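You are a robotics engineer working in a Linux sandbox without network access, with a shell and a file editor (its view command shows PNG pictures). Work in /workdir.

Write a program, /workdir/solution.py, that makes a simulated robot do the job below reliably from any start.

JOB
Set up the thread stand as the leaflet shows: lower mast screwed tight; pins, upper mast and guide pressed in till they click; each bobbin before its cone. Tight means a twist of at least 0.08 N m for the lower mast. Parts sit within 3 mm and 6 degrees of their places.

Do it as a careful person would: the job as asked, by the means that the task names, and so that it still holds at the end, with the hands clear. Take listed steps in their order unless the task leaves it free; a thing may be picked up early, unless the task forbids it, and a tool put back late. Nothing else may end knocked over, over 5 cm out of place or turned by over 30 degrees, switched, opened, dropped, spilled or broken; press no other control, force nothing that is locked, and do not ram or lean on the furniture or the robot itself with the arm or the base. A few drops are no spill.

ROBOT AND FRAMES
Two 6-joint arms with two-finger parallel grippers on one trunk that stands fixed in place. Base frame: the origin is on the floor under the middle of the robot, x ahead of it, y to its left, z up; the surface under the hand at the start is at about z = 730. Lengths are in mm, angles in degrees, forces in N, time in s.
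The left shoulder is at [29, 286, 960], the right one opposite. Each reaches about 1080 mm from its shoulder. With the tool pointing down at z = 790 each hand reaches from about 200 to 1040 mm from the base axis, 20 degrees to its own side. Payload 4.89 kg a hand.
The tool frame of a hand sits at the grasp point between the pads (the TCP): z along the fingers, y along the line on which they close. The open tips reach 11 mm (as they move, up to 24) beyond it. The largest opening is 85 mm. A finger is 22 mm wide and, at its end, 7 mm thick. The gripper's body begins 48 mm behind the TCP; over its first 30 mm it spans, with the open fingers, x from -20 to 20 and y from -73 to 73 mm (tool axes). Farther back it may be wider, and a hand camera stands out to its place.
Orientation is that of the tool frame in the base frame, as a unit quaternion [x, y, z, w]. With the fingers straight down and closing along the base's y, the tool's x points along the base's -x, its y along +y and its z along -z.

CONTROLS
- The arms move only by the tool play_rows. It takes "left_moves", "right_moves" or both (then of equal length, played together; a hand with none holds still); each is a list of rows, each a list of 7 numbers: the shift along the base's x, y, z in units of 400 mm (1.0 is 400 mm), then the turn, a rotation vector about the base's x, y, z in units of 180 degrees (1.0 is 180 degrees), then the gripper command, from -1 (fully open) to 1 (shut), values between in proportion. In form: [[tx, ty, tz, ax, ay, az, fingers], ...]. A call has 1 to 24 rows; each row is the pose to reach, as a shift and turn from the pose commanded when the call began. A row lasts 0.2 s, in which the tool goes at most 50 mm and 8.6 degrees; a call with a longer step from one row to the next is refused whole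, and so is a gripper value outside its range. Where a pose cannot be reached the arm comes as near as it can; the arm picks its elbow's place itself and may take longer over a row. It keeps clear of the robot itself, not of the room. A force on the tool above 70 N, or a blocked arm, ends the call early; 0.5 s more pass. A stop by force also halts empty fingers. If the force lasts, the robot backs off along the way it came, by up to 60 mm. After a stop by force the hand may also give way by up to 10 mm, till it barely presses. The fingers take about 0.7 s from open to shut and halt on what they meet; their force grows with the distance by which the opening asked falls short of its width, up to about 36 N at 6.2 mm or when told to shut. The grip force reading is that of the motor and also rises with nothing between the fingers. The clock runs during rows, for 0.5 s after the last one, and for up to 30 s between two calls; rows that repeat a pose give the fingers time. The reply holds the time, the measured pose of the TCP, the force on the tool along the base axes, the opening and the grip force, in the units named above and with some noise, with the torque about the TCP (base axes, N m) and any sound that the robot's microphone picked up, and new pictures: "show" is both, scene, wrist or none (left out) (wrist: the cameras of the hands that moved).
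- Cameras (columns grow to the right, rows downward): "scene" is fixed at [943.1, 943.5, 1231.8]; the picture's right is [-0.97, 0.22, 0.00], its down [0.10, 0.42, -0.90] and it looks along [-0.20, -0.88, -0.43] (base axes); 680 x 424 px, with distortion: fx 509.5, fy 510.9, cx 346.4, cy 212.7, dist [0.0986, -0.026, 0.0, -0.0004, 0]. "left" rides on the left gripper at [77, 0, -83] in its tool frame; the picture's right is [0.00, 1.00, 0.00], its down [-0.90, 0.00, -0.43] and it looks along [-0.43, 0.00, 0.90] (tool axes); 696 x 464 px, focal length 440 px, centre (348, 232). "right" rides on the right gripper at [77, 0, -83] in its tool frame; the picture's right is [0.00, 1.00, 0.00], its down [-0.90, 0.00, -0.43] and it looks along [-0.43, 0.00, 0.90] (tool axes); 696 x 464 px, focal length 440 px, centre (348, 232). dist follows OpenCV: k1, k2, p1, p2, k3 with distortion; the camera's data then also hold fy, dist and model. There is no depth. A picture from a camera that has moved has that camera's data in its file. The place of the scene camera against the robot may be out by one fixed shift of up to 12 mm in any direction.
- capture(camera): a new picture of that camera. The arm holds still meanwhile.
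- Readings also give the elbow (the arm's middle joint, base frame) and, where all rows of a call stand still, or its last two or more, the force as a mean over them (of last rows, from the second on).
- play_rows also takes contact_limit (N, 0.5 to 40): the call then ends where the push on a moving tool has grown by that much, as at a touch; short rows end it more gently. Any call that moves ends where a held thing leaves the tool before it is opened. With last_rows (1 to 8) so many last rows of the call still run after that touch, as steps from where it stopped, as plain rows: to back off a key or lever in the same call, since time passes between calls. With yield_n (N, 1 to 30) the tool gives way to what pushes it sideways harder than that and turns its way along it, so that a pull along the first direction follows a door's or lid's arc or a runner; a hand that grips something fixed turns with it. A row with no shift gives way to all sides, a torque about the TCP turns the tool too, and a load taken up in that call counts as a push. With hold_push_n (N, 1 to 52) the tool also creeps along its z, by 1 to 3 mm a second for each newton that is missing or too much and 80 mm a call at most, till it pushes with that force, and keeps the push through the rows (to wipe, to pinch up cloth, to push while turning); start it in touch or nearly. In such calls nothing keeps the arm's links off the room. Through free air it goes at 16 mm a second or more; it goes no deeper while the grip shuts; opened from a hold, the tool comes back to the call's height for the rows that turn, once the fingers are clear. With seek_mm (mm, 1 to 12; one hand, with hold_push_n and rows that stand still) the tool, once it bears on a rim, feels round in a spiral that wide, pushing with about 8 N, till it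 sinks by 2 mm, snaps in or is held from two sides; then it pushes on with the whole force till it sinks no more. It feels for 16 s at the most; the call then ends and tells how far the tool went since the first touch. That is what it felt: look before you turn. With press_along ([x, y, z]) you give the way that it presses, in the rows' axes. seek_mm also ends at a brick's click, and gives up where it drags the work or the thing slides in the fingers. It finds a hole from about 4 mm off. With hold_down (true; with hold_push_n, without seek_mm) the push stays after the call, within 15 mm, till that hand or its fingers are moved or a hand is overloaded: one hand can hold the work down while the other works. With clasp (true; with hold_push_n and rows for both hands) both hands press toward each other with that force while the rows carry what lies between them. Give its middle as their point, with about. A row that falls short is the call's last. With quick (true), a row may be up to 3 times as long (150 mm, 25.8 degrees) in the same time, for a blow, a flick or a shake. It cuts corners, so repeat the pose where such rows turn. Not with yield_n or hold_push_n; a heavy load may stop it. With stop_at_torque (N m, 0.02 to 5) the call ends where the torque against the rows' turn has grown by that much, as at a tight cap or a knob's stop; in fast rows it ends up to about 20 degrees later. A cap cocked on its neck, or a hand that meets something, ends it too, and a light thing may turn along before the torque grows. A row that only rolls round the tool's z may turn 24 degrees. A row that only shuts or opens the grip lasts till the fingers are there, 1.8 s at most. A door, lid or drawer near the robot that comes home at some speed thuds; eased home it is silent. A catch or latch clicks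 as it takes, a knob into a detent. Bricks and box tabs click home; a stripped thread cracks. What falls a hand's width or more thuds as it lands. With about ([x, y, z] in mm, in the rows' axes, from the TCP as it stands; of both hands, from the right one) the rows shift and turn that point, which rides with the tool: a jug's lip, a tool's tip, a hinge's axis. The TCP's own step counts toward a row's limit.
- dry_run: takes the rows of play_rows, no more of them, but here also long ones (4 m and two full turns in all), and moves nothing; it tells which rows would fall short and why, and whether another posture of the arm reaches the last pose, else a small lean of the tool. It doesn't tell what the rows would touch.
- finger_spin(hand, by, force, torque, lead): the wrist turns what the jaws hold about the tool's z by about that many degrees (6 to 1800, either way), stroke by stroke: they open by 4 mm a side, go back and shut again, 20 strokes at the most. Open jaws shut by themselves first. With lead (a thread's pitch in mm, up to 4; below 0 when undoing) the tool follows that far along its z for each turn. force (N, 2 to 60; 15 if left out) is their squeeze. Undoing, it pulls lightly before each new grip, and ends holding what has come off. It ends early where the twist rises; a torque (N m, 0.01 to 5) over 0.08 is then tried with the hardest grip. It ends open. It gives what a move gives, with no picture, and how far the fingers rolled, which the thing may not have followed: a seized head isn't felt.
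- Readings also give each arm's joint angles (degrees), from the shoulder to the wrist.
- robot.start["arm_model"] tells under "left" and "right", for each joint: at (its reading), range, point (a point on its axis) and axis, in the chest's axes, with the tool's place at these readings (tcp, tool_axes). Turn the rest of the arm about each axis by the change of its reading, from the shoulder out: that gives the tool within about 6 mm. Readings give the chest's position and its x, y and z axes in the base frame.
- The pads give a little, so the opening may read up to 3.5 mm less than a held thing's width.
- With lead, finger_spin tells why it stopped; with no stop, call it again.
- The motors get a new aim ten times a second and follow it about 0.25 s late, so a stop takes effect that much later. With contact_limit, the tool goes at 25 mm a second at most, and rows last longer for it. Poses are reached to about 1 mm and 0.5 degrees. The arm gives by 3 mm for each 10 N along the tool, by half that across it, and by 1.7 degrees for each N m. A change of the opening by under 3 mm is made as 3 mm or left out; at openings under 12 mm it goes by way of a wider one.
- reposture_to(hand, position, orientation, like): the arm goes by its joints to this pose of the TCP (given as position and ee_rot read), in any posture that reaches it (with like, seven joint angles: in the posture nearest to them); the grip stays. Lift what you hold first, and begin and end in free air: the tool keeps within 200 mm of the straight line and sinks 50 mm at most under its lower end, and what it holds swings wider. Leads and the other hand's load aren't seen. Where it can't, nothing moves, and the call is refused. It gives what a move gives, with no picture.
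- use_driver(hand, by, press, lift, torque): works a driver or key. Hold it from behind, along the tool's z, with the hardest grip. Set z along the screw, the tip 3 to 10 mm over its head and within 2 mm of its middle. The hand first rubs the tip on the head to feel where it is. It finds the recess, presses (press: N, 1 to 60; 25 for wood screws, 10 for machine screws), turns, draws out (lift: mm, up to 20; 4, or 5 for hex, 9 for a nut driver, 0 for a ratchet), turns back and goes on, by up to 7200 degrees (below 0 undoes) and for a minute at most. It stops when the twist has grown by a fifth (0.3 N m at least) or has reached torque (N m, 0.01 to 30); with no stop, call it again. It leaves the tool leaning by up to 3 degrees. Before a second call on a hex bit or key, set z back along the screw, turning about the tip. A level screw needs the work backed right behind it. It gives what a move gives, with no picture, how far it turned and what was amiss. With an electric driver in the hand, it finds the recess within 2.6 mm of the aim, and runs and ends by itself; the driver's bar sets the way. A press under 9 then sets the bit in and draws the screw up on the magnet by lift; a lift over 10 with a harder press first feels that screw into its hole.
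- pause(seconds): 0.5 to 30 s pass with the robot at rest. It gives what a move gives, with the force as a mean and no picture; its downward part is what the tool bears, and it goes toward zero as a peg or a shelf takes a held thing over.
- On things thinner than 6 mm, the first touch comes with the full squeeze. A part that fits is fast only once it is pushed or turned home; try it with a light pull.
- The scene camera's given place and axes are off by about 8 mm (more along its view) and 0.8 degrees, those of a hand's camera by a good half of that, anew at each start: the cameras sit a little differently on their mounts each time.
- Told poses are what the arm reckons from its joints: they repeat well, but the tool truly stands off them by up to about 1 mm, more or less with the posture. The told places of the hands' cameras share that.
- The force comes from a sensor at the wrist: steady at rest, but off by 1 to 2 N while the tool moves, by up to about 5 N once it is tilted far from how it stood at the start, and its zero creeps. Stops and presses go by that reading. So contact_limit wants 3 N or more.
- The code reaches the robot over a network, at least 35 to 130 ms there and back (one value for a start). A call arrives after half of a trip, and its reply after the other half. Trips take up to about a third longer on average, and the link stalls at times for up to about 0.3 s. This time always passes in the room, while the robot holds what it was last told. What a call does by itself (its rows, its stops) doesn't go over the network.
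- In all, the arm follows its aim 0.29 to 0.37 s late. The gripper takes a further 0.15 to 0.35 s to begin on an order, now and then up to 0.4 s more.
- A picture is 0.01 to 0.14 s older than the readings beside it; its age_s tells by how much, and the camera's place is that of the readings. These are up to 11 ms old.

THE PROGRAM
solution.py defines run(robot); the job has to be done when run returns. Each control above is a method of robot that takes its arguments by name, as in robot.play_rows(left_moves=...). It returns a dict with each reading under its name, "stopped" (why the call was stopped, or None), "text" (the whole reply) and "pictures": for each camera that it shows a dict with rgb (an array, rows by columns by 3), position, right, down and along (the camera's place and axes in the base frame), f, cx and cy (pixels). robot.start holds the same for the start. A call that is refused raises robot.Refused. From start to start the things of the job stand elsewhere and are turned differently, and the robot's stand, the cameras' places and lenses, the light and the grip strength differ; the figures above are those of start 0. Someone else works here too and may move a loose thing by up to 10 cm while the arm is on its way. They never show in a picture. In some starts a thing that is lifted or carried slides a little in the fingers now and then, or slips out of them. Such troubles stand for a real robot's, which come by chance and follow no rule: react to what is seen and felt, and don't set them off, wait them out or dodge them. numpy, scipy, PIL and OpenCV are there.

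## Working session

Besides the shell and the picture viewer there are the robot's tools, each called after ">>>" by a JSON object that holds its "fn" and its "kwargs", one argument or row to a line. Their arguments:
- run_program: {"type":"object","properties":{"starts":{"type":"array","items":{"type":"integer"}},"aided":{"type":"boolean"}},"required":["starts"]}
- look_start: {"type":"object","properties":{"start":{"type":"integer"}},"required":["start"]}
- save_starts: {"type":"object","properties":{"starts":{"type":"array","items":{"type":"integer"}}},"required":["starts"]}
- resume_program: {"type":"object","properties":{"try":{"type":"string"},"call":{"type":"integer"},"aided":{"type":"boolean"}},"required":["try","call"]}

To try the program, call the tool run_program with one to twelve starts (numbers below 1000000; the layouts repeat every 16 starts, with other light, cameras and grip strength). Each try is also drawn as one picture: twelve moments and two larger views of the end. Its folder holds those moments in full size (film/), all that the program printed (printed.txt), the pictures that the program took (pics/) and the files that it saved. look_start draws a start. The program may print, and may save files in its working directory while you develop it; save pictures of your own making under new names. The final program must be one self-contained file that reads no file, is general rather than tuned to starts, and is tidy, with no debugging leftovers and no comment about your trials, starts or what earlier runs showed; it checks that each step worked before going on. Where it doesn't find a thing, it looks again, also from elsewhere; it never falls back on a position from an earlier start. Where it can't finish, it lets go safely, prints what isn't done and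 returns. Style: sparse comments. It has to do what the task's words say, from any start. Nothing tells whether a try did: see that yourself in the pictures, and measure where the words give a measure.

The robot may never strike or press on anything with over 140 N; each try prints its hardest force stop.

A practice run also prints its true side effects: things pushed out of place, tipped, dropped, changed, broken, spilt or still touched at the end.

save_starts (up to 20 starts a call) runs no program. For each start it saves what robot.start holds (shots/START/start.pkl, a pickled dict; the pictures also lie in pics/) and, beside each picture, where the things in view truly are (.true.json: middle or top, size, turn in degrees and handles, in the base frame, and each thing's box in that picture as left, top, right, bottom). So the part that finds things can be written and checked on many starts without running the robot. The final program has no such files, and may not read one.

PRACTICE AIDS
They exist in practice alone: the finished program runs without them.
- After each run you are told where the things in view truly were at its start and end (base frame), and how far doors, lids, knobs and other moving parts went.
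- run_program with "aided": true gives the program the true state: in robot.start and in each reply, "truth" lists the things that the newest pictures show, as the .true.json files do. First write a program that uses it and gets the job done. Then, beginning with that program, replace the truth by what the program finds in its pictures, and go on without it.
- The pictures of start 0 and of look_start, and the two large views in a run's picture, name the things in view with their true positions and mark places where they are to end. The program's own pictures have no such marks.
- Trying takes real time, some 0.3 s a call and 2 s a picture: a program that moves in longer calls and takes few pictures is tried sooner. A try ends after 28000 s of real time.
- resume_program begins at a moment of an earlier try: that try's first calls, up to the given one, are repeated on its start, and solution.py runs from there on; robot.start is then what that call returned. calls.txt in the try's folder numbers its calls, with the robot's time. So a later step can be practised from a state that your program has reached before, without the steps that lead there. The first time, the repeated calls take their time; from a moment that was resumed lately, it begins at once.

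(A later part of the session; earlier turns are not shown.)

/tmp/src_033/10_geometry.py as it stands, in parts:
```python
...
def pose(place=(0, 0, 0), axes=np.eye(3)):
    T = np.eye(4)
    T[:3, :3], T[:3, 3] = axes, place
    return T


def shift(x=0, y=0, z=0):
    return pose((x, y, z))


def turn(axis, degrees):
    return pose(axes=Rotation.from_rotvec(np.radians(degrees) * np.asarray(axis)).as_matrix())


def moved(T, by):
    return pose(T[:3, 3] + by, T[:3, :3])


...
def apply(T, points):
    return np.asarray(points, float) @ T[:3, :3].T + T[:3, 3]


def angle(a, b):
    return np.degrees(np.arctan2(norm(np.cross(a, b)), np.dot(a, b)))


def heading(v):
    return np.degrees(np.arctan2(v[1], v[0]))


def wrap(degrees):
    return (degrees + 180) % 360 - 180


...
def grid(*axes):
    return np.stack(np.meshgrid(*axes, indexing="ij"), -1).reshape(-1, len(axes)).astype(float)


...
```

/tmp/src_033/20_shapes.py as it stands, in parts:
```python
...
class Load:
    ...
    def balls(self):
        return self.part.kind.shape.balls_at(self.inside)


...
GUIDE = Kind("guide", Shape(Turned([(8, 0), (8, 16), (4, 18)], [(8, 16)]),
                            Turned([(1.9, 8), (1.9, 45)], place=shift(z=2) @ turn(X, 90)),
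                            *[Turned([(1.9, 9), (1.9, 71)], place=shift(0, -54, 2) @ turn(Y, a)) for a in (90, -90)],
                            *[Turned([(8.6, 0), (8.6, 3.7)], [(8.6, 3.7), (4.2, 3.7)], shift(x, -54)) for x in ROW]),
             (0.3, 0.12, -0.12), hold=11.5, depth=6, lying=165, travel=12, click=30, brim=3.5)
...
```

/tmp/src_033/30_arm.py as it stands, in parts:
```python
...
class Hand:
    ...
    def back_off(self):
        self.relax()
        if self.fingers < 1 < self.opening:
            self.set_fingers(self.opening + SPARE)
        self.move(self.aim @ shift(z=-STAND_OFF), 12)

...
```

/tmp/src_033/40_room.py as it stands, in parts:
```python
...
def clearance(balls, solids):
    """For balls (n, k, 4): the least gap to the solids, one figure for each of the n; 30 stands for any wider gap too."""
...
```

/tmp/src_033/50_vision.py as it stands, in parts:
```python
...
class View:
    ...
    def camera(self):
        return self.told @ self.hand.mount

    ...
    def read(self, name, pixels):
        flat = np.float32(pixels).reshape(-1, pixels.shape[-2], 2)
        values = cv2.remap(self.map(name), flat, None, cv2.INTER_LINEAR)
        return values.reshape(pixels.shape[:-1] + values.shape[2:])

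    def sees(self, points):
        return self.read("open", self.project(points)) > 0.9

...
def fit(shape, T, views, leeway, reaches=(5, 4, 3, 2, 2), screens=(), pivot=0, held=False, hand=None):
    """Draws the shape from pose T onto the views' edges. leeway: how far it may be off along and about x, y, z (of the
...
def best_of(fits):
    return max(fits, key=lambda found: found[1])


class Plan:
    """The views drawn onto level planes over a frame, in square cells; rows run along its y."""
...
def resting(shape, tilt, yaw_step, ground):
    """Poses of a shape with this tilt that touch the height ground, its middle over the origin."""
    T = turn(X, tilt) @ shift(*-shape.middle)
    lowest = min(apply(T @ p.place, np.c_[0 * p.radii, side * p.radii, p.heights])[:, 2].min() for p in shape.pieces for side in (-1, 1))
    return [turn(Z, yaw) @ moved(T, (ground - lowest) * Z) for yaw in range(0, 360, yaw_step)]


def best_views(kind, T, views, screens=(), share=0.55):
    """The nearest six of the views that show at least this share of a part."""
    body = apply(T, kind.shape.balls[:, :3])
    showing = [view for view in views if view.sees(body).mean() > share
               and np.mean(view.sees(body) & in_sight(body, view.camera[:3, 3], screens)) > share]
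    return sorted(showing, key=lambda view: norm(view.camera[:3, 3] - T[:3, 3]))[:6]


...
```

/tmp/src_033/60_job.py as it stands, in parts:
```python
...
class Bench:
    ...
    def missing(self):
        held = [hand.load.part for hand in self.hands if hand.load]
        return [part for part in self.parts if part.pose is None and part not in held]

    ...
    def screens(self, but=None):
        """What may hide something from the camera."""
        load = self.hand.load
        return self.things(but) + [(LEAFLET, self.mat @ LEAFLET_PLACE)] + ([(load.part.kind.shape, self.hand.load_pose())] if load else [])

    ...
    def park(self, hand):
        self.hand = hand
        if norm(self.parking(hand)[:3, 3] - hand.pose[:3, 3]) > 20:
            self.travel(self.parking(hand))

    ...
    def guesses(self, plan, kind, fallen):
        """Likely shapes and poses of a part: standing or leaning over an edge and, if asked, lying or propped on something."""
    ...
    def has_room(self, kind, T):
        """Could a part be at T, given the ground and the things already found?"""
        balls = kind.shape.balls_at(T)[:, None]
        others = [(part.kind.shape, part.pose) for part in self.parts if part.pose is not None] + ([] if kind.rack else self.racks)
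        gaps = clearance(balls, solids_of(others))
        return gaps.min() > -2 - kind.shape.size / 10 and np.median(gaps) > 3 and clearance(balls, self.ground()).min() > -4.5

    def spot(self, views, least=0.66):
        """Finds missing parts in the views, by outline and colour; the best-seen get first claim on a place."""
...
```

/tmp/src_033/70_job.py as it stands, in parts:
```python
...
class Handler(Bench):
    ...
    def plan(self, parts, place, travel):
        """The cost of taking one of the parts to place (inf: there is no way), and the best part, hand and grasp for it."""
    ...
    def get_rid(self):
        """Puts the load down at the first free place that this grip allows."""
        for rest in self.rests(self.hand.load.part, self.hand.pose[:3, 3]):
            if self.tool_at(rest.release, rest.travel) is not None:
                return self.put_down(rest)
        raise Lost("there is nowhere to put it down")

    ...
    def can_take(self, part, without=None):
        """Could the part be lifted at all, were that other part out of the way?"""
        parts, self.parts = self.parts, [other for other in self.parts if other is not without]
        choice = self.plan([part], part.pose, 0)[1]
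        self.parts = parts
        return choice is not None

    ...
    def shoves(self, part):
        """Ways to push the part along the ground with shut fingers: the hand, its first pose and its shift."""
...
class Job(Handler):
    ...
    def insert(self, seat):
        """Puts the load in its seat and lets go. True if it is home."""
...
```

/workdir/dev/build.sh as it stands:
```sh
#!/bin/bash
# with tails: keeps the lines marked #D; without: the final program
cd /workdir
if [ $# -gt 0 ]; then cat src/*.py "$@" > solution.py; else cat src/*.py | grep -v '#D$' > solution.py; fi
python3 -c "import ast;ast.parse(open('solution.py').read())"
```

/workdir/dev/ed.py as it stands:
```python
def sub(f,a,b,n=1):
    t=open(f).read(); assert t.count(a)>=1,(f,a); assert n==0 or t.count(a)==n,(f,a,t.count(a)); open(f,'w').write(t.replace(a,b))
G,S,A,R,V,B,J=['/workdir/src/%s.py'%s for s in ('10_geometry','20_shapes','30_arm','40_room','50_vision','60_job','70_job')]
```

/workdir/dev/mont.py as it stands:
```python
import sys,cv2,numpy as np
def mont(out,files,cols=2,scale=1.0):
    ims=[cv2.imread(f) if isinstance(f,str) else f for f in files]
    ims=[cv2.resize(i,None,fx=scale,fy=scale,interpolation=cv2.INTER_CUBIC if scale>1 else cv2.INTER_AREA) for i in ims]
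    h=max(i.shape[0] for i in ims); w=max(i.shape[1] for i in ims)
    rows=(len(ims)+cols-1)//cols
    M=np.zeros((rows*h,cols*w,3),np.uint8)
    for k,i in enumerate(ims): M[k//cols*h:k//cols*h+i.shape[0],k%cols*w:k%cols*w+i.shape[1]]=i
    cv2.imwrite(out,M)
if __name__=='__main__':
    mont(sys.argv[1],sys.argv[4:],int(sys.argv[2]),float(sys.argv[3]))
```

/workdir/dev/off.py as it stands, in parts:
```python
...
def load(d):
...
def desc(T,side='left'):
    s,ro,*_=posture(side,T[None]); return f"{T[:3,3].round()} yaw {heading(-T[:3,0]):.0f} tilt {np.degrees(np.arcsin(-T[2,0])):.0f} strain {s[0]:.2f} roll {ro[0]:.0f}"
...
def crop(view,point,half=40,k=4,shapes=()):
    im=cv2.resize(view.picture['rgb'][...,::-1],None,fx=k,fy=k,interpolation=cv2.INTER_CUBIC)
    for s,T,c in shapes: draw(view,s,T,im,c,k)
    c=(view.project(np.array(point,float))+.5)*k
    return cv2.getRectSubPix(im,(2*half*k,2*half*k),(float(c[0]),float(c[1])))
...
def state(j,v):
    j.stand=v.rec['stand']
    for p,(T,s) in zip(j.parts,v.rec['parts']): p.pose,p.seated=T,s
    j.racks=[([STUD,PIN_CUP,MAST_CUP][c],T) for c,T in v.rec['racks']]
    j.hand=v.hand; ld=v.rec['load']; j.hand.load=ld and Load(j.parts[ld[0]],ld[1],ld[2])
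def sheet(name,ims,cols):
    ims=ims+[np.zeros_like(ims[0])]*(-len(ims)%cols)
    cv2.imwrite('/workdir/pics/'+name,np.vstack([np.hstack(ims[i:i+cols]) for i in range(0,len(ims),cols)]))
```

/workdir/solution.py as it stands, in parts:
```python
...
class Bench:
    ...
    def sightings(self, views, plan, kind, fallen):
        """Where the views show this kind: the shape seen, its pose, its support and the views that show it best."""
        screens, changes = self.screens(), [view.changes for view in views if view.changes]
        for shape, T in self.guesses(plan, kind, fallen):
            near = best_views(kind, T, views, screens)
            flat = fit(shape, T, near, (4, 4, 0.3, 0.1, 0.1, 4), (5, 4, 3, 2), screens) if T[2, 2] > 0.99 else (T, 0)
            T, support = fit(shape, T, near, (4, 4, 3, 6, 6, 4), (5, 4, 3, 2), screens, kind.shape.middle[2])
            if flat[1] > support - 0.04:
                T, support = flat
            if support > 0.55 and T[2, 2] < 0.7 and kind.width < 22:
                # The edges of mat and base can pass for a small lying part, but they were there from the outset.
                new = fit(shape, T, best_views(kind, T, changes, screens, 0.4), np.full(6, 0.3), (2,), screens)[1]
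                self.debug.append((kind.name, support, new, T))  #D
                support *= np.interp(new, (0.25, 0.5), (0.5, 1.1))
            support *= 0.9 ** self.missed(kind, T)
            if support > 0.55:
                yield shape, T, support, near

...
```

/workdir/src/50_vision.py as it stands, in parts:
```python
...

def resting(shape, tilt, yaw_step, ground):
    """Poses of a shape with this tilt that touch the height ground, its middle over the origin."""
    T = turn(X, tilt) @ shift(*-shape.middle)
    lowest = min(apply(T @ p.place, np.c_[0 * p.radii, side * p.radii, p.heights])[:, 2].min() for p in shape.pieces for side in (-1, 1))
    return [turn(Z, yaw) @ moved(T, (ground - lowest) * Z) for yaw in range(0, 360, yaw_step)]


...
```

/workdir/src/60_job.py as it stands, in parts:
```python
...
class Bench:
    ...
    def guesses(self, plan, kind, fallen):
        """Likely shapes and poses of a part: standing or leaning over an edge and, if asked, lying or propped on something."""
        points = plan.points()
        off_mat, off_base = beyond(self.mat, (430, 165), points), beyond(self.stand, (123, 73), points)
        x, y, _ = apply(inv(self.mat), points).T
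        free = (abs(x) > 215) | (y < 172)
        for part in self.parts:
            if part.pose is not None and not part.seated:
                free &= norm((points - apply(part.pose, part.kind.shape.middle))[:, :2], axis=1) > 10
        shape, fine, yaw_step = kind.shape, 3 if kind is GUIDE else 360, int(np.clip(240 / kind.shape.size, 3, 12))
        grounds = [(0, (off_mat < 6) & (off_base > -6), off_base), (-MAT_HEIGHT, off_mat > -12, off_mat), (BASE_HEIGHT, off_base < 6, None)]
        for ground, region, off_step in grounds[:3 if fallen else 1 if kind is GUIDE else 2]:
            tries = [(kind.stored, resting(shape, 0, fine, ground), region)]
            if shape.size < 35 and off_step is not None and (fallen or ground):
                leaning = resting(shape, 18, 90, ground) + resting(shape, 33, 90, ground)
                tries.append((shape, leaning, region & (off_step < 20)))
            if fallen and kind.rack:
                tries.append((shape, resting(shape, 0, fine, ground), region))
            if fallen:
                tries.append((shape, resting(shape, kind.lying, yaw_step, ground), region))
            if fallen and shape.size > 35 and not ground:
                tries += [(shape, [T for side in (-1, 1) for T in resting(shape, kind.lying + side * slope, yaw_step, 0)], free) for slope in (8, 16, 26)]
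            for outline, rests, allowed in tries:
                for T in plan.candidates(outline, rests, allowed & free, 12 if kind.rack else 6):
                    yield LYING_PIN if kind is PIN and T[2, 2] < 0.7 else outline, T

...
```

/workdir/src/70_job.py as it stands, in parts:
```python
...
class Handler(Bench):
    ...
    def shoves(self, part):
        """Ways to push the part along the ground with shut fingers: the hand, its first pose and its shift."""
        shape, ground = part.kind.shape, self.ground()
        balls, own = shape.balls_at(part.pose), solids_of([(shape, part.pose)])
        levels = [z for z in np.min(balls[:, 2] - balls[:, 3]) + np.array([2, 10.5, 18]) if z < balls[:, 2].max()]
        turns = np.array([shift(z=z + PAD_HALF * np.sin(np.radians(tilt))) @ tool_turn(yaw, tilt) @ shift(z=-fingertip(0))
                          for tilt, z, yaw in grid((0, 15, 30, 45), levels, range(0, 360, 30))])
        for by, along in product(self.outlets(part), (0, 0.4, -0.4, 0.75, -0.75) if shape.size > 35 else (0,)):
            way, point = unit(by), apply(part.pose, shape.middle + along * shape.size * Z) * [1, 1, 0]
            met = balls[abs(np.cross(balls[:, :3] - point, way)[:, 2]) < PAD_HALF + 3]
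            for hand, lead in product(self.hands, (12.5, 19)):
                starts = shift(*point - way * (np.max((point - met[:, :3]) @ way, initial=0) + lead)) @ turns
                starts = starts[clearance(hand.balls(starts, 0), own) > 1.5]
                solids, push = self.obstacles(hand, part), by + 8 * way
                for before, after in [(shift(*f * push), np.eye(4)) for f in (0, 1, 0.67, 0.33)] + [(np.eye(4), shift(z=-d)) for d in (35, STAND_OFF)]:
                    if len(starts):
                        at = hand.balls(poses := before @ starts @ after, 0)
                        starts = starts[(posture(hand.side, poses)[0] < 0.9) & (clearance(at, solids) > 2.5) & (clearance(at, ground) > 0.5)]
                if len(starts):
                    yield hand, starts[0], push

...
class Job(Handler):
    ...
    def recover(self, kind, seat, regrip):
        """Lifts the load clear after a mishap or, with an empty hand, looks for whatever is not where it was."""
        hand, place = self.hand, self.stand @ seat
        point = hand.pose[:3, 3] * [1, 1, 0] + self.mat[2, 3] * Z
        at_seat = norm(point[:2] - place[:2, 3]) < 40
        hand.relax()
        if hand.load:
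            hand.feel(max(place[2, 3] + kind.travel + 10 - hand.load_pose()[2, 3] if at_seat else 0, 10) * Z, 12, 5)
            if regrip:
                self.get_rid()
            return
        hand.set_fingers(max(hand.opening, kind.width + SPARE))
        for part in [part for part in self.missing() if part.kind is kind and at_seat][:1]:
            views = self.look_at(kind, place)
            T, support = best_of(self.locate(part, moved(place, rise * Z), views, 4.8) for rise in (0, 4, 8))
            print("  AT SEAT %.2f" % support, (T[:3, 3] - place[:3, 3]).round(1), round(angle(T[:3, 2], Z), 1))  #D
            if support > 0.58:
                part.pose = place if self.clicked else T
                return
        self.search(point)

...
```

```bash
cd /workdir && python3 dev/sum.py runs/033_start11[4579] runs/033_start120 | grep -v "lying\|TRUTH\|^  sunk\|^  left\|^  leans" | cut -c1-210 | awk 'NR<=170'
```

```text
== runs/033_start114
  close .59 .78 .82 .83 .. .88;  hand .59 .69 .8 .8 .. .86;  stand .92 .94 .95 .95 .. .98;  lean .82 .87 .87 .87 .. .89;  seat .77 .8 .83 .84 .. .87;
  tilt l0 l0 l0 l0 l0 l30 l20 l30 l10 l0 l0 l0 l0 l0 l-60 l10 l10 l0 l0 l0 l0  grip ['31', '32'] t ['884']
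    calib left 14 0.94 [424.  549.8 754.8] -89.9
     [v15 c37]DROPS {8, 16, 3}
     [v28 c94] DROP pin [-241.  148.   50.]
    pin: dropped on purpose
     .. [v31 c104]  spot pin 0.8 [-241.  149.   70.] 0
     [v53 c197] DROP cream cone [-318.   28.  109.]
      !! 199 heard: thud
    cream cone: dropped on purpose
     .. [v56 c207]  spot cream cone 0.86 [-319.   28.   60.] 0
    [v71 c265] hand 0.59 0.88 [ 0.2  0.  -3.7] -0.4 SLID
     [v90 c347] DROP upper mast [234.  83.  58.]
    upper mast: dropped on purpose
     .. [v93 c357]  spot upper mast 0.84 [235.  83.  62.] 0
    real 1514 s, cpu 79 s
== runs/033_start115
  close .73 .75 .76 .78 .. .83;  hand .6 .61 .61 .68 .. .75;  stand .56 .65 .72 .81 .. .91;  lean .71 .78 .78 .78 .. .79;  seat .66 .69 .7 .71 .. .77;
  tilt l10 l75 l75 l30 l30 l40 l30 l30 l30 l10 r60 l10 l10 l0 l0 l0 l10 l20 l20 l10 l10 l0 l0  grip ['33', '40', '41'] t ['1255']
    calib left 14 0.87 [747.3  91.8 754.3] -134.04
      spot guide 0.71 [ 285. -124.    6.] 0
      spot cream cone 0.7 [-359.  -88.   59.] 0
      spot cream bobbin 0.67 [120.  90.   6.] 0
     .. [v21 c46]  spot red cone 0.74 [418.  95.  59.] 0
      spot cone holder 0.7 [ -39. -176.   15.] 16
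     [v23 c54]DROPS {0, 17, 7}
     DROP lower mast [200.  96.  55.]
    lower mast: dropped on purpose
     .. [v40 c94]  spot lower mast 0.83 [168. 114.  12.] 93
    [v46 c119] hand 0.71 0.85 [18.9  0.7  5.9] 0.0 SLID
     .. [v77 c246]  spot cream bobbin 0.73 [120.  90.   6.] 0
     [v79 c254] DROP red cone [417.  95. 155.]
      !! 256 heard: thud
    red cone: dropped on purpose
     .. [v96 c294]  spot red cone 0.66 [393. 203.  15.] 101
    plan red cone right cost 0 tilt 60 tip 64.0calib right 8 0.94 [747.8  91.8 754. ] -133.95
    [v107 c325] hand 0.60 0.74 [-0.9  0.4  1.4] 0.1 SLID
    cap: the fingers didn't close on it
     .. [v124 c398]  spot cap 0.88 [300.  68.  11.] 0
    [v127 c408] hand 0.61 0.85 [-1.7  0.8  1.7] -2.6 SLID
     [v150 c503] DROP guide [ 305. -100.  216.]
      !! 505 heard: thud
    guide: dropped on purpose
     .. [v153 c513]  spot guide 0.73 [301. -90.   6.] 0
    real 2114 s, cpu 292 s
== runs/033_start117
  close .8 .86 .86 .88 .. .9;  hand .75 .77 .79 .79 .. .84;  stand .93 .94 .94 .96 .. .98;  lean .83 .84 .85 .88 .. .89;  seat .78 .78 .82 .84 .. .88;
  tilt l10 l30 l40 l50 l60 l30 l30 l30 l0 l30 l20 l0 l0 l0 l20 l20 l10 l10 l90 l10  grip ['28', '29'] t ['2460']
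    calib left 14 0.96 [761.   88.8 754.6] -135.02
     [v15 c36]DROPS {16, 1, 7}
     [v20 c61] DROP pin [-151.   57.   29.]
    pin: dropped on purpose
     .. [v37 c100]  spot pin 0.82 [-200.   -1.    4.] 90
      SHOVE pin left [ 0. 43.  0.] 15
    pin: shoved on purpose
     .. [v58 c160]  spot pin 0.87 [-201.   -3.    4.] 90
     [v80 c257] DROP red cone [  69. -168.   90.]
      !! 260 heard: thud, thud
    red cone: dropped on purpose
     .. [v113 c329]red cone: it is nowhere in sight
     .. [v146 c396]red cone: it is nowhere in sight
     .. [v179 c463]red cone: it is nowhere in sight
     .. [v212 c530]red cone: it is nowhere in sight
     .. [v245 c597]red cone: it is nowhere in sight
     .. [v278 c664]red cone: it is nowhere in sight
    SKIP the red cone could not be fitted
     [v312 c809] DROP upper mast [162. 158.  74.]
    upper mast: dropped on purpose
     .. [v329 c849]  spot upper mast 0.83 [114. 110.   6.] 91
      SHOVE upper mast left [-68. -39.   0.] 0
    upper mast: shoved on purpose
     .. [v346 c891]  spot upper mast 0.85 [161.  76.   6.] 91
    -0.7  0.5 -0. ]  sunk 8.1 [0.  0.1]  left 3.9 [2.2, -0.8, -1.9] [v354 c925] hand 0.79 0.79 [-0.  0. -0.] -0.1   square 0.4  push left -5.1 False [1.9, -0.6, 18.1]  PRESS 28 True [0.6, 1.0, 25.3] -12.6 [v355
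    real 3870 s, cpu 1128 s
== runs/033_start119
  close .6 .74 .8 .8 .. .88;  hand .42 .75 .76 .79 .. .84;  stand .9 .92 .93 .94 .. .97;  lean .78 .83 .85 .88 .. .89;  seat .78 .8 .8 .82 .. .85;
  tilt l0 l0 l0 l0 l60 l30 l20 l30 l10 l0 l0 l30 l40 l0 l0 l10 l10 l10 l0 l0 l0 l0  grip ['42', '43'] t ['1168']
    calib left 14 0.94 [424.5 551.  754.9] -89.95
     [v15 c37]DROPS {1, 9, 17}
     [v20 c62] DROP pin [-137.   39.   29.]
    pin: dropped on purpose
     .. [v37 c102]  spot pin 0.86 [-205.   -3.    4.] 90
      SHOVE pin left [-68.  39.   0.] 45
      !! 121 stopped in row 6 (left hand): the force on the tool passed its limit at 70 N (the readings are from after the stop); the commanded pose is now the measured one
    pin: shoved on purpose
     .. [v58 c161]  spot pin 0.9 [-194.    6.    4.] 90
     [v88 c310] DROP teal cone [-143.   16.  155.]
    teal cone: dropped on purpose
     .. [v91 c320]  spot teal cone 0.76 [-248.    2.   25.] 94
    plan teal cone left cost 0 tilt 30 tip 59.6 [v92 c323] close 0.91 [ 0.8  1.2 -1.5] 2.8teal cone: the fingers met something on their way to it
     .. [v95 c332]  SHOVE teal cone left [37. 21.  0.] 0
    teal cone: shoved on purpose
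     .. [v98 c344]  spot teal cone 0.84 [-248.   28.   21.] 97
    [v129 c466] hand 0.42 0.64 [-1.6 -0.2 18.7] -10.9 SLID
     [v133 c483] DROP guide [328. -32.  60.]
    guide: dropped on purpose
     .. [v136 c493]  spot guide 0.84 [340. -10.   5.] 0
    real 1893 s, cpu 134 s
== runs/033_start120
  close .74 .8 .81 .83 .. .9;  hand .45 .59 .71 .74 .. .83;  stand .8 .81 .87 .89 .. .97;  lean .81 .83 .85 .86 .. .87;  seat .67 .76 .78 .8 .. .85;
  tilt l10 l0 l30 l30 l40 l30 l30 l30 l10 l30 l40 l10 l0 l0 l0 l20 l20 l10 l10 l0 l10  grip ['28', '29', '30'] t ['978']
    calib left 14 0.95 [725.3  52.7 754.7] -134.97
      spot pin 0.7 [-242.  114.   70.] 0
     [v15 c36]DROPS {0, 8, 17}
     DROP lower mast [135.  22.  55.]
    lower mast: dropped on purpose
     .. [v18 c46]  spot lower mast 0.86 [135.  22.  23.] 0
     [v53 c194] DROP cream cone [-318.   99.  101.]
    cream cone: dropped on purpose
     .. [v56 c205]  spot cream cone 0.87 [-372.   39.   22.] 97
      SHOVE cream cone left [-114.   31.    0.] 30
    cream cone: shoved on purpose
     .. [v59 c219]  spot cream cone 0.87 [-335.   14.   21.] 97
    [v70 c262] hand 0.59 0.72 [-0.8 -0.2 -2.5] -0.2 SLID
    -1.4]  sunk 0.8 [0.2 1. ]  sunk 1.2 [-1.  0.]  sunk -0.6 [ 2.  -1.2]  sunk 1.2 [-0.9  0.6]  sunk 0.3 [ 0.1 -0.8]  sunk -0.3 [2.7 0.8]  sunk 0.2 [-1.7  1.3]  sunk -0.4 [ 2.5 -2.2]  sunk -0.5 [0.1 2.9]  sunk 
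     [v98 c403]  !! 404 stopped in row 11 (left hand): the held thing left the tool; the commanded pose is now the measured one
    guide: it slipped out of the fingers
     .. [v101 c411]  spot guide 0.86 [138. -17.   6.] 0
    [v104 c420] hand 0.45 0.75 [-0.2 -0.2 -0.1] -2.3 SLID
    real 1729 s, cpu 125 s
```

```bash
cd /workdir && cat dev/calls.py; python3 dev/calls.py runs/033_start119 117 124 | cut -c1-330; echo; grep -n "SHOVE" runs/033_start117/printed.txt | cut -c1-100; python3 dev/calls.py runs/033_start117 101 108 | cut -c1-330
```

```text
import pickle,sys,numpy as np
r=pickle.load(open(sys.argv[1]+'/rec.pkl','rb')); side=sys.argv[4] if len(sys.argv)>4 else 'left'
t0=None
for i,(n,k,o) in enumerate(r['log'],1):
    if int(sys.argv[2])<=i<=int(sys.argv[3]):
        if n=='capture': print(i,'capture'); continue
        rows=k.get(side+'_moves'); d=np.round(np.array(rows[-1][:3])*400,1).tolist() if rows else ''
        extra=[l for l in o['text'].splitlines() if l.startswith(('heard','stopped'))]
        print(i,'t%.1f'%o['time_s'],n if n!='play_rows' else '%dr'%len(rows or []),d,{a:b for a,b in k.items() if 'moves' not in a} or '',o[side+'_position'],'F',o[side+'_ft_force'],'w',o[side+'_opening'],' '.join(e[:8]+'..'+e[-28:] if len(e)>40 else e for e in extra))
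117 capture
118 t331.0 24r [97.5, 13.1, -25.1]  [523.8, 643.1, 913.2] F [-0.2, -1.9, -0.6] w 0.0 
119 t334.0 11r [14.5, 2.0, -96.7]  [538.7, 645.3, 816.5] F [0.5, -2.5, 0.1] w 0.0 
120 t338.0 16r [-24.7, 42.9, -49.5] {'contact_limit': 5} [514.4, 688.5, 766.7] F [0.4, -2.2, -0.3] w 0.0 
121 t339.6 22r [-67.5, 39.0, 0.0] {'contact_limit': 5} [504.5, 693.7, 768.0] F [1.2, -2.2, 0.9] w 0.0 stopped ..pose is now the measured one
122 t340.8 2r [4.3, -2.5, 0.0]  [509.2, 691.1, 767.4] F [-0.4, -2.3, -0.7] w 0.0 
123 t343.2 8r [24.7, -42.8, 49.5]  [533.4, 648.5, 817.1] F [0.2, -2.1, -0.4] w 0.0 
124 t344.7 1r [0.0, 0.0, 0.0]  [533.3, 648.5, 817.2] F [-0.2, -2.0, -0.5] w 24.0 

20:  SHOVE pin left [ 0. 43.  0.] 15
74:  SHOVE upper mast left [-68. -39.   0.] 0
101 t296.3 21r [178.9, 31.9, -8.1]  [982.2, 165.1, 915.0] F [0.5, 0.2, 0.2] w 24.5 
102 capture
103 t297.6 3r [10.1, 0.3, -11.6]  [992.6, 165.8, 903.3] F [0.5, 0.1, 0.4] w 24.5 
104 t300.9 13r [35.1, -0.1, -42.1] {'contact_limit': 6} [1027.4, 165.8, 860.5] F [0.6, 0.5, 0.6] w 24.5 
105 t302.2 1r [0.0, 0.0, 0.0]  [1027.3, 165.8, 860.7] F [0.5, 0.4, 0.6] w 8.1 
106 t304.6 9r [0.0, -0.0, 30.0] {'contact_limit': 9} [1027.4, 166.0, 891.3] F [1.1, -0.5, -0.6] w 8.1 
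107 capture
108 t308.7 16r [-239.5, -41.5, -4.6]  [787.9, 124.2, 886.6] F [0.5, 0.2, 0.4] w 8.1 
```

```bash
cd /workdir && python3 dev/calls.py runs/033_start117 114 122 | cut -c1-230; python3 dev/calls.py runs/033_start117 850 856 | cut -c1-230; echo;  python3 dev/calls.py runs/033_start119 333 339 | cut -c1-230; echo;  python3 dev/calls.py runs/033_start120 206 213 | cut -c1-230; python3 dev/sum.py runs/033_start116 | grep -v "lying\|TRUTH\|^  sunk\|^  left\|^  leans" | cut -c1-210
```

```text
114 t319.0 13r [0.0, 0.0, -16.2] {'contact_limit': 21} [807.5, 144.5, 864.4] F [-0.8, -0.2, 22.0] w 8.1 heard: snap
115 t319.9 1r [-0.5, -0.4, 12.0]  [808.0, 144.6, 864.6] F [2.4, -0.8, 1.0] w 8.1 
116 t321.1 1r [0.0, 0.0, 0.0]  [807.1, 144.8, 864.1] F [1.5, -0.7, -0.4] w 24.5 
117 t323.5 8r [-44.9, -0.1, 53.7]  [762.4, 144.5, 917.8] F [0.7, 0.7, -0.8] w 24.5 
118 capture
119 t327.6 11r [136.8, -27.6, -82.6]  [899.2, 117.7, 835.6] F [1.6, -0.5, 0.8] w 0.0 
120 t331.7 17r [15.7, 9.1, -67.6] {'contact_limit': 5} [915.1, 126.6, 768.0] F [1.1, -0.9, 0.2] w 0.0 
121 t333.9 13r [0.0, 43.0, 0.0] {'contact_limit': 5} [915.0, 148.0, 769.1] F [0.3, 1.2, 2.2] w 0.0 stopped ..as far along as the tool got
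122 t334.9 2r [0.0, -5.0, 0.0]  [914.4, 141.8, 768.3] F [0.9, -0.4, 1.1] w 0.0 
850 t2245.0 24r [-19.6, -162.6, -11.8]  [783.6, -29.1, 911.6] F [1.3, -0.3, -1.9] w 0.0 
851 t2247.8 11r [12.0, -49.3, -75.3]  [795.6, -77.9, 835.9] F [1.4, -0.3, -1.5] w 0.0 
852 t2251.7 16r [0.0, 0.0, -70.0] {'contact_limit': 5} [795.3, -77.7, 765.5] F [1.8, -0.5, -1.0] w 0.0 
853 t2256.5 22r [-67.5, -39.0, 0.0] {'contact_limit': 5} [733.2, -114.3, 766.6] F [2.0, -0.5, -1.2] w 0.0 stopped ..as far along as the tool got
854 t2257.6 2r [4.3, 2.5, 0.0]  [737.8, -111.1, 766.4] F [1.9, -0.4, -1.7] w 0.0 
855 t2259.8 8r [-0.0, -0.1, 70.0]  [737.6, -111.4, 836.2] F [1.5, -0.1, -1.6] w 0.0 
856 t2261.3 1r [0.0, 0.0, 0.0]  [737.6, -111.4, 836.2] F [1.6, -0.2, -1.7] w 26.0 

333 t798.4 12r [-208.7, -92.8, -115.2]  [407.7, 773.3, 841.4] F [-0.8, -0.3, 0.0] w 0.0 
334 t802.3 16r [0.0, 0.0, -70.0] {'contact_limit': 5} [407.9, 773.8, 771.4] F [-0.5, 0.2, 0.2] w 0.0 
335 t805.7 13r [37.2, 21.5, 0.0] {'contact_limit': 5} [444.8, 794.9, 771.3] F [-0.8, -0.6, 0.3] w 0.0 
336 t806.8 2r [-4.3, -2.7, -0.1]  [441.0, 792.8, 771.2] F [-0.8, -0.4, 0.5] w 0.0 
337 t809.2 8r [-0.2, -0.4, 70.0]  [440.3, 791.8, 841.5] F [-0.5, -0.6, -0.4] w 0.0 
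338 t811.3 1r [0.0, 0.0, 0.0]  [440.3, 791.7, 841.5] F [-0.5, -0.4, -0.1] w 59.3 
339 t814.1 10r [24.1, 69.7, 115.2]  [464.6, 861.8, 956.9] F [-0.5, -1.8, 0.2] w 59.3 

206 t512.0 24r [-3.4, 119.9, -81.6]  [995.0, 252.0, 876.0] F [0.1, -1.7, 3.7] w 0.0 
207 t513.4 3r [0.0, 0.0, -33.6]  [994.9, 252.2, 841.6] F [0.0, -1.9, 2.8] w 0.0 
208 t517.5 17r [35.0, 0.0, -60.6] {'contact_limit': 5} [1029.7, 252.5, 780.9] F [-0.1, -2.0, 3.4] w 0.0 
209 t523.0 24r [-89.3, 23.9, 0.0] {'contact_limit': 5} [941.0, 276.5, 781.4] F [0.0, -1.6, 3.2] w 0.0 
210 t525.4 8r [-24.7, 6.6, 0.0] {'contact_limit': 5} [916.1, 282.9, 781.0] F [0.5, -2.1, 3.0] w 0.0 
211 t526.5 2r [4.5, -1.5, -0.5]  [920.4, 281.1, 780.5] F [-0.3, -1.2, 2.9] w 0.0 
212 t528.8 8r [-35.0, -0.3, 60.6]  [885.3, 281.3, 841.4] F [-0.1, -1.3, 2.0] w 0.0 
213 t530.5 1r [0.0, 0.0, 0.0]  [885.3, 281.3, 841.5] F [0.0, -1.6, 2.0] w 59.5 
== runs/033_start116
  close .77 .79 .79 .83 .. .87;  hand .23 .29 .77 .77 .. .84;  stand .73 .85 .86 .87 .. .97;  lean .8 .81 .84 .84 .. .85;  seat .73 .73 .76 .78 .. .83;
  tilt l0 l0 l60 l0 l0 l30 l30 l30 l0 l0 l0 l0 l0 l0 l-30 l10 l10 l0 l0 l-10 l0  grip ['23', '27', '28'] t ['1062']
    calib left 14 0.9 [374.2 600.1 754.5] -90.06
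      spot cone holder 0.71 [-236. -140.   17.] 0
     .. [v21 c46]  spot red cone 0.91 [284. 254.  51.] 0
     [v23 c53]DROPS {1, 9, 17}
     [v28 c78] DROP pin [-71. -19.  26.]
    pin: dropped on purpose
     .. [v30 c86]  AT SEAT 0.45 [ 0.2  0.  -0.1] 1.7
     .. [v47 c122]  spot pin 0.88 [-192. -154.   22.] 73
      SHOVE pin left [ 22. -37.   0.] 0
    pin: shoved on purpose
     .. [v64 c164]  spot pin 0.89 [-10.  -5.  20.] 90
    [v87 c257] hand 0.23 0.62 [2.3 0.2 6.4] -1.1 SLID
    [v91 c277] hand 0.29 0.89 [-1.   0.  21.6] -0.0 SLID
     [v98 c310] DROP teal cone [-198.   55.   92.]
      !! 312 heard: thud
    teal cone: dropped on purpose
     .. [v101 c320]  spot teal cone 0.85 [-197.   55.   60.] 0
    guide: the fingers didn't close on it
     .. [v137 c476]  spot guide 0.84 [322. -80.   6.] 0
     [v139 c483] DROP guide [188. -53. 159.]
    guide: dropped on purpose
     .. [v169 c548]guide: it is nowhere in sight
     .. [v199 c608]guide: it is nowhere in sight
     .. [v229 c668]guide: it is nowhere in sight
     .. [v259 c728]guide: it is nowhere in sight
     .. [v289 c788]guide: it is nowhere in sight
    SKIP the guide could not be fitted
    Stopped: the guide could not be fitted. Not done: guide
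    real 3629 s, cpu 1319 s
```

View /workdir/runs/033_start116/film.png

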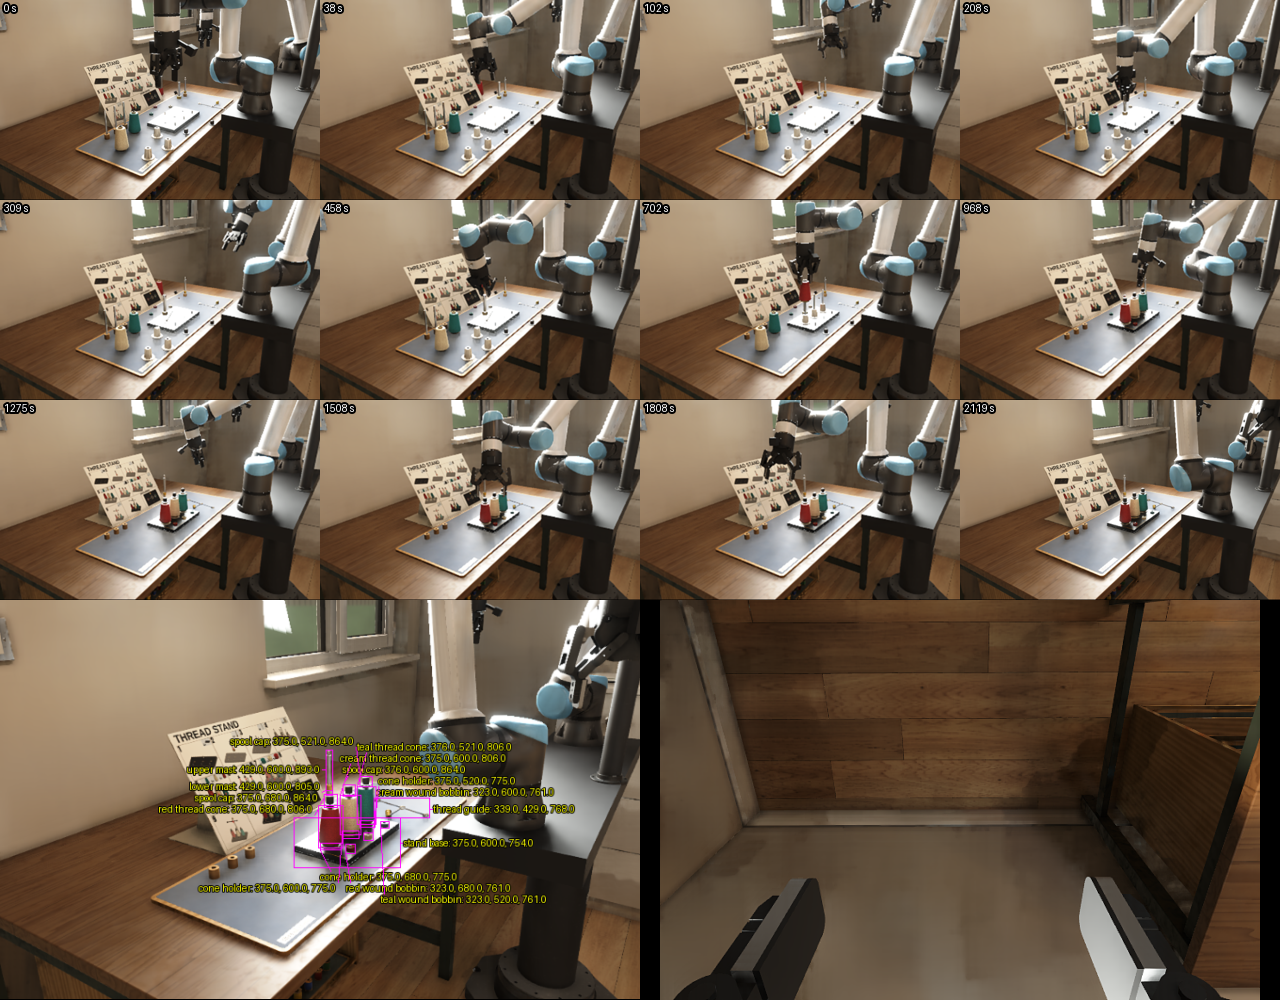

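```bash
cd /workdir && export OMP_NUM_THREADS=1 && cat > /tmp/t.py <<'EOF'
exec(open("/workdir/dev/off.py").read())
j,V,r=load('runs/033_start116')
print([t for v in V[140:143] for t in v.rec['truth'] if 'guide' in t['name']][:1])
p=np.array([339,429,768.])
vs=sorted([v for v in V[140:170] if v.sees(p[None])[0]],key=lambda v:norm(v.camera[:3,3]-p))[:4]
sheet('a.png',[crop(v,p,130,2) for v in vs],2)
EOF
python3 /tmp/t.py
```

```text
[]
```

View /workdir/pics/a.png

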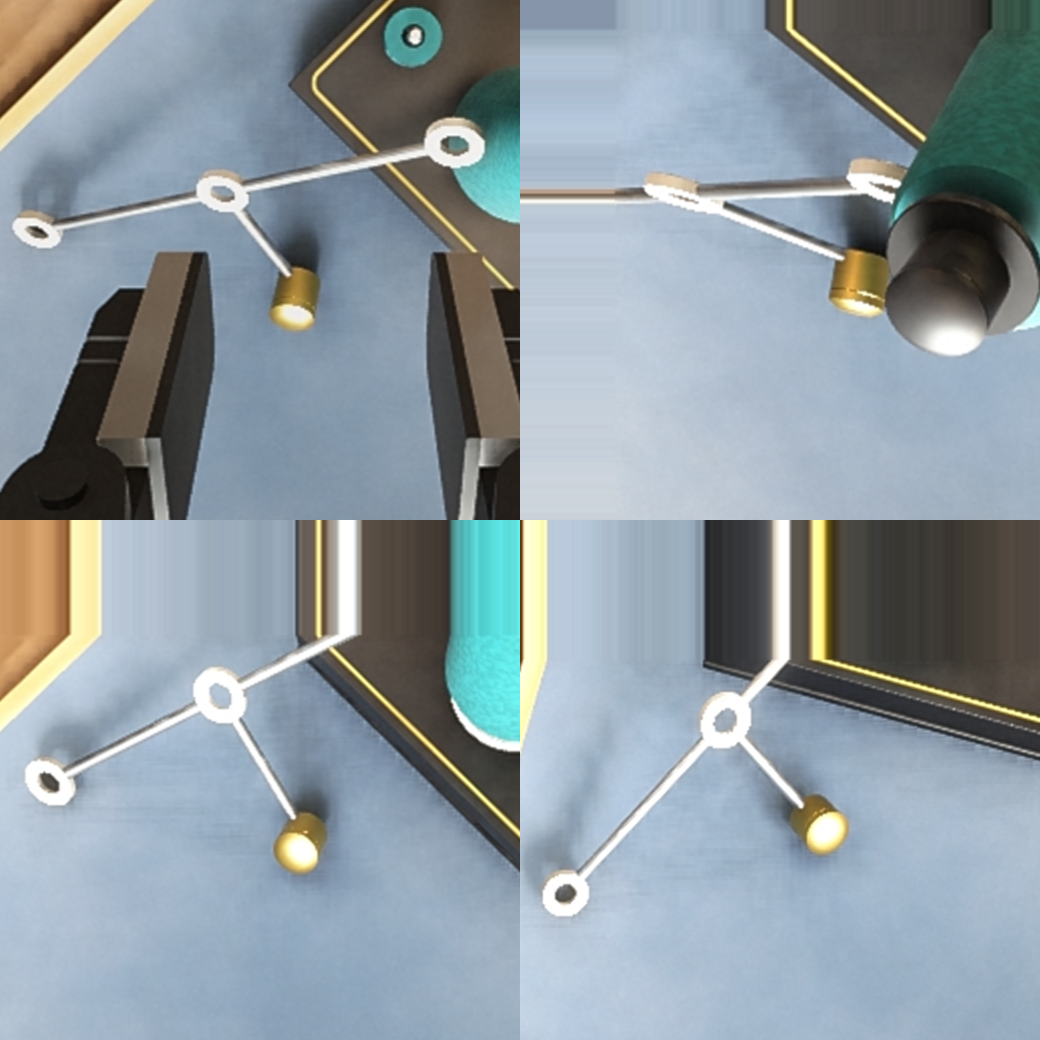

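```bash
cd /workdir && export OMP_NUM_THREADS=1 && cat > /tmp/e.py <<'EOF'
import sys; sys.path.insert(0,'dev')
from ed import *
sub(V,'''def resting(shape, tilt, yaw_step, ground):
    """Poses of a shape with this tilt that touch the height ground, its middle over the origin."""
    T = turn(X, tilt) @ shift(*-shape.middle)
''','''def resting(shape, tilt, yaw_step, ground, spin=0):
    """Poses of a shape, spun and then tilted, that touch the height ground, its middle over the origin."""
    T = turn(X, tilt) @ turn(Z, spin) @ shift(*-shape.middle)
''')
sub(B,'''                tries += [(shape, [T for side in (-1, 1) for T in resting(shape, kind.lying + side * slope, yaw_step, 0)], free) for slope in (8, 16, 26)]
''','''                for slope in (8, 16, 28):
                    props = [(slope, 0), (slope, 146), (slope, -146)] if kind is GUIDE else [(kind.lying + s, 0) for s in (-slope, slope)]
                    tries.append((shape, [T for tilt, spin in props for T in resting(shape, tilt, yaw_step, 0, spin)], free))
''')
sub(J,'''                starts = starts[clearance(hand.balls(starts, 0), own) > 1.5]
''','''                # Fingers that lean along the push would ride up on the part and jam it.
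                starts = starts[(abs(starts[:, :3, 2] @ way + 0.1) < 0.2) & (clearance(hand.balls(starts, 0), own) > 1.5)]
''')
sub(J,'''            self.get_rid()
        self.park(self.hand)
''','''            self.get_rid()
        elif self.hand.fingers < 1 < self.hand.opening:
            self.hand.back_off()
        self.park(self.hand)
''')
EOF
python3 /tmp/e.py; cat > /tmp/t.py <<'EOF'
exec(open("/workdir/dev/off.py").read())
j,V,r=load('runs/033_start116')
for i in r['first']: pass
print([(s['view'],s['n'],s['least']) for s in r['spots']][-22:-16], r['first'][:3])
for s in [s for s in r['spots'] if s['view']>140][:2]:
    state(j,V[s['view']-1]); j.misses=s['misses']; j.hand.load=None
    for p,(T,se) in zip(j.parts,s['parts']): p.pose,p.seated=T,se
    t=time.time(); j.debug=[]; j.spot(V[s['view']-s['n']:s['view']],s['least']); print(s['view'],time.time()-t,len(j.missing()))
    g=j.parts[-1]
    if g.pose is not None:
        print(apply(g.pose,GUIDE.shape.middle),angle(g.pose[:3,2],Z)); c,ch=j.plan([g],j.stand@shift(0,54,185),12); print(c,ch and desc(g.pose@ch[2]))
        vs=best_views(GUIDE,g.pose,V[140:170])[:2]
        sheet('a.png',[crop(v,apply(g.pose,GUIDE.shape.middle),130,2,[(GUIDE.shape,g.pose,(0,0,255))]) for v in vs],2)
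        break
EOF
python3 /tmp/t.py
```

```text
[(102, 3, 0.7), (138, 3, 0.7), (143, 3, 0.7), (154, 14, 0.66), (162, 22, 0.66), (170, 30, 0.56)] []
143 50.95208501815796 1
154 110.3972442150116 1
```

```bash
cd /workdir && export OMP_NUM_THREADS=1 && cat > /tmp/t.py <<'EOF'
exec(open("/workdir/dev/off.py").read())
j,V,r=load('runs/033_start116')
s=[s for s in r['spots'] if s['view']>140][1]
state(j,V[s['view']-1]); j.misses=s['misses']; j.hand.load=None
for p,(T,se) in zip(j.parts,s['parts']): p.pose,p.seated=T,se
views=V[s['view']-s['n']:s['view']]
p=np.array([339,429,768.]); print(apply(inv(j.mat),p))
# brute force true pose
sc=j.screens(); res=[]
for T in resting(GUIDE.shape,33,10,0,146)+resting(GUIDE.shape,33,10,0,-146):
    T=j.mat@shift(*apply(inv(j.mat),p)*[1,1,0])@T
    if abs(wrap(heading(T[:3,0])+123))>25: continue
    for by in grid((-10,0,10),(-10,0,10),[0]):
        near=best_views(GUIDE,moved(T,by),views,sc)
        res.append(fit(GUIDE.shape,moved(T,by),near,(6,6,5,8,8,6),(12,8,5,4,3,2),sc,2))
T,su=best_of(res); print(su,apply(inv(j.mat),apply(T,GUIDE.shape.middle)),angle(T[:3,2],Z),heading(T[:3,0]), (inv(T)@[0,0,1,0]).round(2))
pickle.dump(T,open('/tmp/T.pkl','wb'))
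print(j.has_room(GUIDE,T))
whole, changed = (Plan(some, j.mat @ shift(0, 45), (500, 270), 2) for some in (views, [v.changes for v in views if v.changes]))
for plan in (changed,whole):
  for sh,G in j.guesses(plan,GUIDE,True):
    d=apply(G,sh.middle)-apply(T,sh.middle)
    if norm(d)<25: print(d.round(),round(angle(G[:3,2],T[:3,2])),round(angle(G[:3,0],T[:3,0])),round(angle(G[:3,2],Z)))
  print()
EOF
python3 /tmp/t.py
```

```text
[172.84 -61.25  29.48]
0.8362633879906834 [169.33 -67.51  29.81] 47.70071553047644 -122.56050610932128 [-0.41 -0.62  0.67  0.  ]
True

[  1.   3. -24.] 48 24 0
[  1.   3. -20.] 40 20 8
[ -1.   5. -15.] 32 16 16
[-3.  3. -9.] 20 11 28
```

```bash
cd /workdir && export OMP_NUM_THREADS=1 && cat > /tmp/t.py <<'EOF'
exec(open("/workdir/dev/off.py").read())
j,V,r=load('runs/033_start116')
s=[s for s in r['spots'] if s['view']>140][1]
state(j,V[s['view']-1]); j.misses=s['misses']; j.hand.load=None
for p,(T,se) in zip(j.parts,s['parts']): p.pose,p.seated=T,se
views=V[s['view']-s['n']:s['view']]
T=pickle.load(open('/tmp/T.pkl','rb')); g=j.parts[-1]; sc=j.screens()
for slope in (16,28,40):
  for spin in (146,-146):
    G=min(resting(GUIDE.shape,slope,3,0,spin),key=lambda G:angle((j.mat@G)[:3,0],T[:3,0]))
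    G=j.mat@shift(169,-66,0)@G; near=best_views(GUIDE,G,views,sc)
    print(slope,spin,round(angle(G[:3,2],T[:3,2])),[round(fit(GUIDE.shape,G,near,(4,4,3,6,6,4),re,sc,2)[1],2) for re in ((5,4,3,2),(12,8,5,4,3,2),(20,16,12,8,5,4,3,2))])
g.pose=T; c,ch=j.plan([g],j.stand@shift(0,54,185),12); print(c,ch and desc(g.pose@ch[2]), j.can_take(g), len(list(islice(j.shoves(g),1))))
EOF
python3 /tmp/t.py
```

```text
16 146 41 [np.float64(0.34), np.float64(0.35), np.float64(0.44)]
16 -146 32 [np.float64(0.41), np.float64(0.46), np.float64(0.45)]
28 146 37 [np.float64(0.3), np.float64(0.33), np.float64(0.44)]
28 -146 20 [np.float64(0.46), np.float64(0.83), np.float64(0.83)]
40 146 35 [np.float64(0.32), np.float64(0.33), np.float64(0.41)]
40 -146 8 [np.float64(0.68), np.float64(0.84), np.float64(0.84)]
0.8914285714285793 [368. 411. 766.] yaw -51 tilt -48 strain 0.00 roll -38 True 1
```

```bash
cd /workdir && export OMP_NUM_THREADS=1 && cat > /tmp/e.py <<'EOF'
import sys; sys.path.insert(0,'dev')
from ed import *
sub(B,'''        screens, changes = self.screens(), [view.changes for view in views if view.changes]
''','''        screens, changes = self.screens(), [view.changes for view in views if view.changes]
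        reaches = (12, 8, 5, 4, 3, 2) if fallen and kind is GUIDE else (5, 4, 3, 2)
''')
sub(B,'''fit(shape, T, near, (4, 4, 3, 6, 6, 4), (5, 4, 3, 2), screens, kind.shape.middle[2])''','''fit(shape, T, near, (4, 4, 3, 6, 6, 4), reaches, screens, kind.shape.middle[2])''')
EOF
python3 /tmp/e.py; cat > /tmp/t.py <<'EOF'
exec(open("/workdir/dev/off.py").read())
j,V,r=load('runs/033_start116')
for s in [s for s in r['spots'] if s['view']>140][:2]:
    state(j,V[s['view']-1]); j.misses=s['misses']; j.hand.load=None
    for p,(T,se) in zip(j.parts,s['parts']): p.pose,p.seated=T,se
    t=time.time(); j.debug=[]; j.spot(V[s['view']-s['n']:s['view']],s['least']); print(s['view'],time.time()-t,len(j.missing()))
    g=j.parts[-1]
    if g.pose is not None:
        print(apply(g.pose,GUIDE.shape.middle),angle(g.pose[:3,2],Z)); c,ch=j.plan([g],j.stand@shift(0,54,185),12); print(c,ch and desc(g.pose@ch[2]))
        break
EOF
python3 /tmp/t.py; dev/build.sh; awk '{ if (length($0)>130) n++; if (length($0)>140) m++; if (length($0)>120) k++ } END {print k, n, m, NR}' solution.py
```

```text
143 49.369253635406494 1
154 106.14733743667603 1
70 30 10 1742
```

```bash
cd /workdir && export OMP_NUM_THREADS=1 && cat > /tmp/e.py <<'EOF'
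import sys; sys.path.insert(0,'dev')
from ed import *
sub(B,'''                for slope in (8, 16, 28):
''','''                for slope in (10, 25, 42) if kind is GUIDE else (8, 16, 26):
''')
EOF
python3 /tmp/e.py; python3 /tmp/t.py
```

```text
143 48.455543756484985 1
  spot guide 0.92 [169. -68.  30.] 48
154 54.91933870315552 0
[332.74 432.53 768.34] 47.71946332522659
0.8914285714285793 [368. 411. 766.] yaw -51 tilt -48 strain 0.00 roll -38
```

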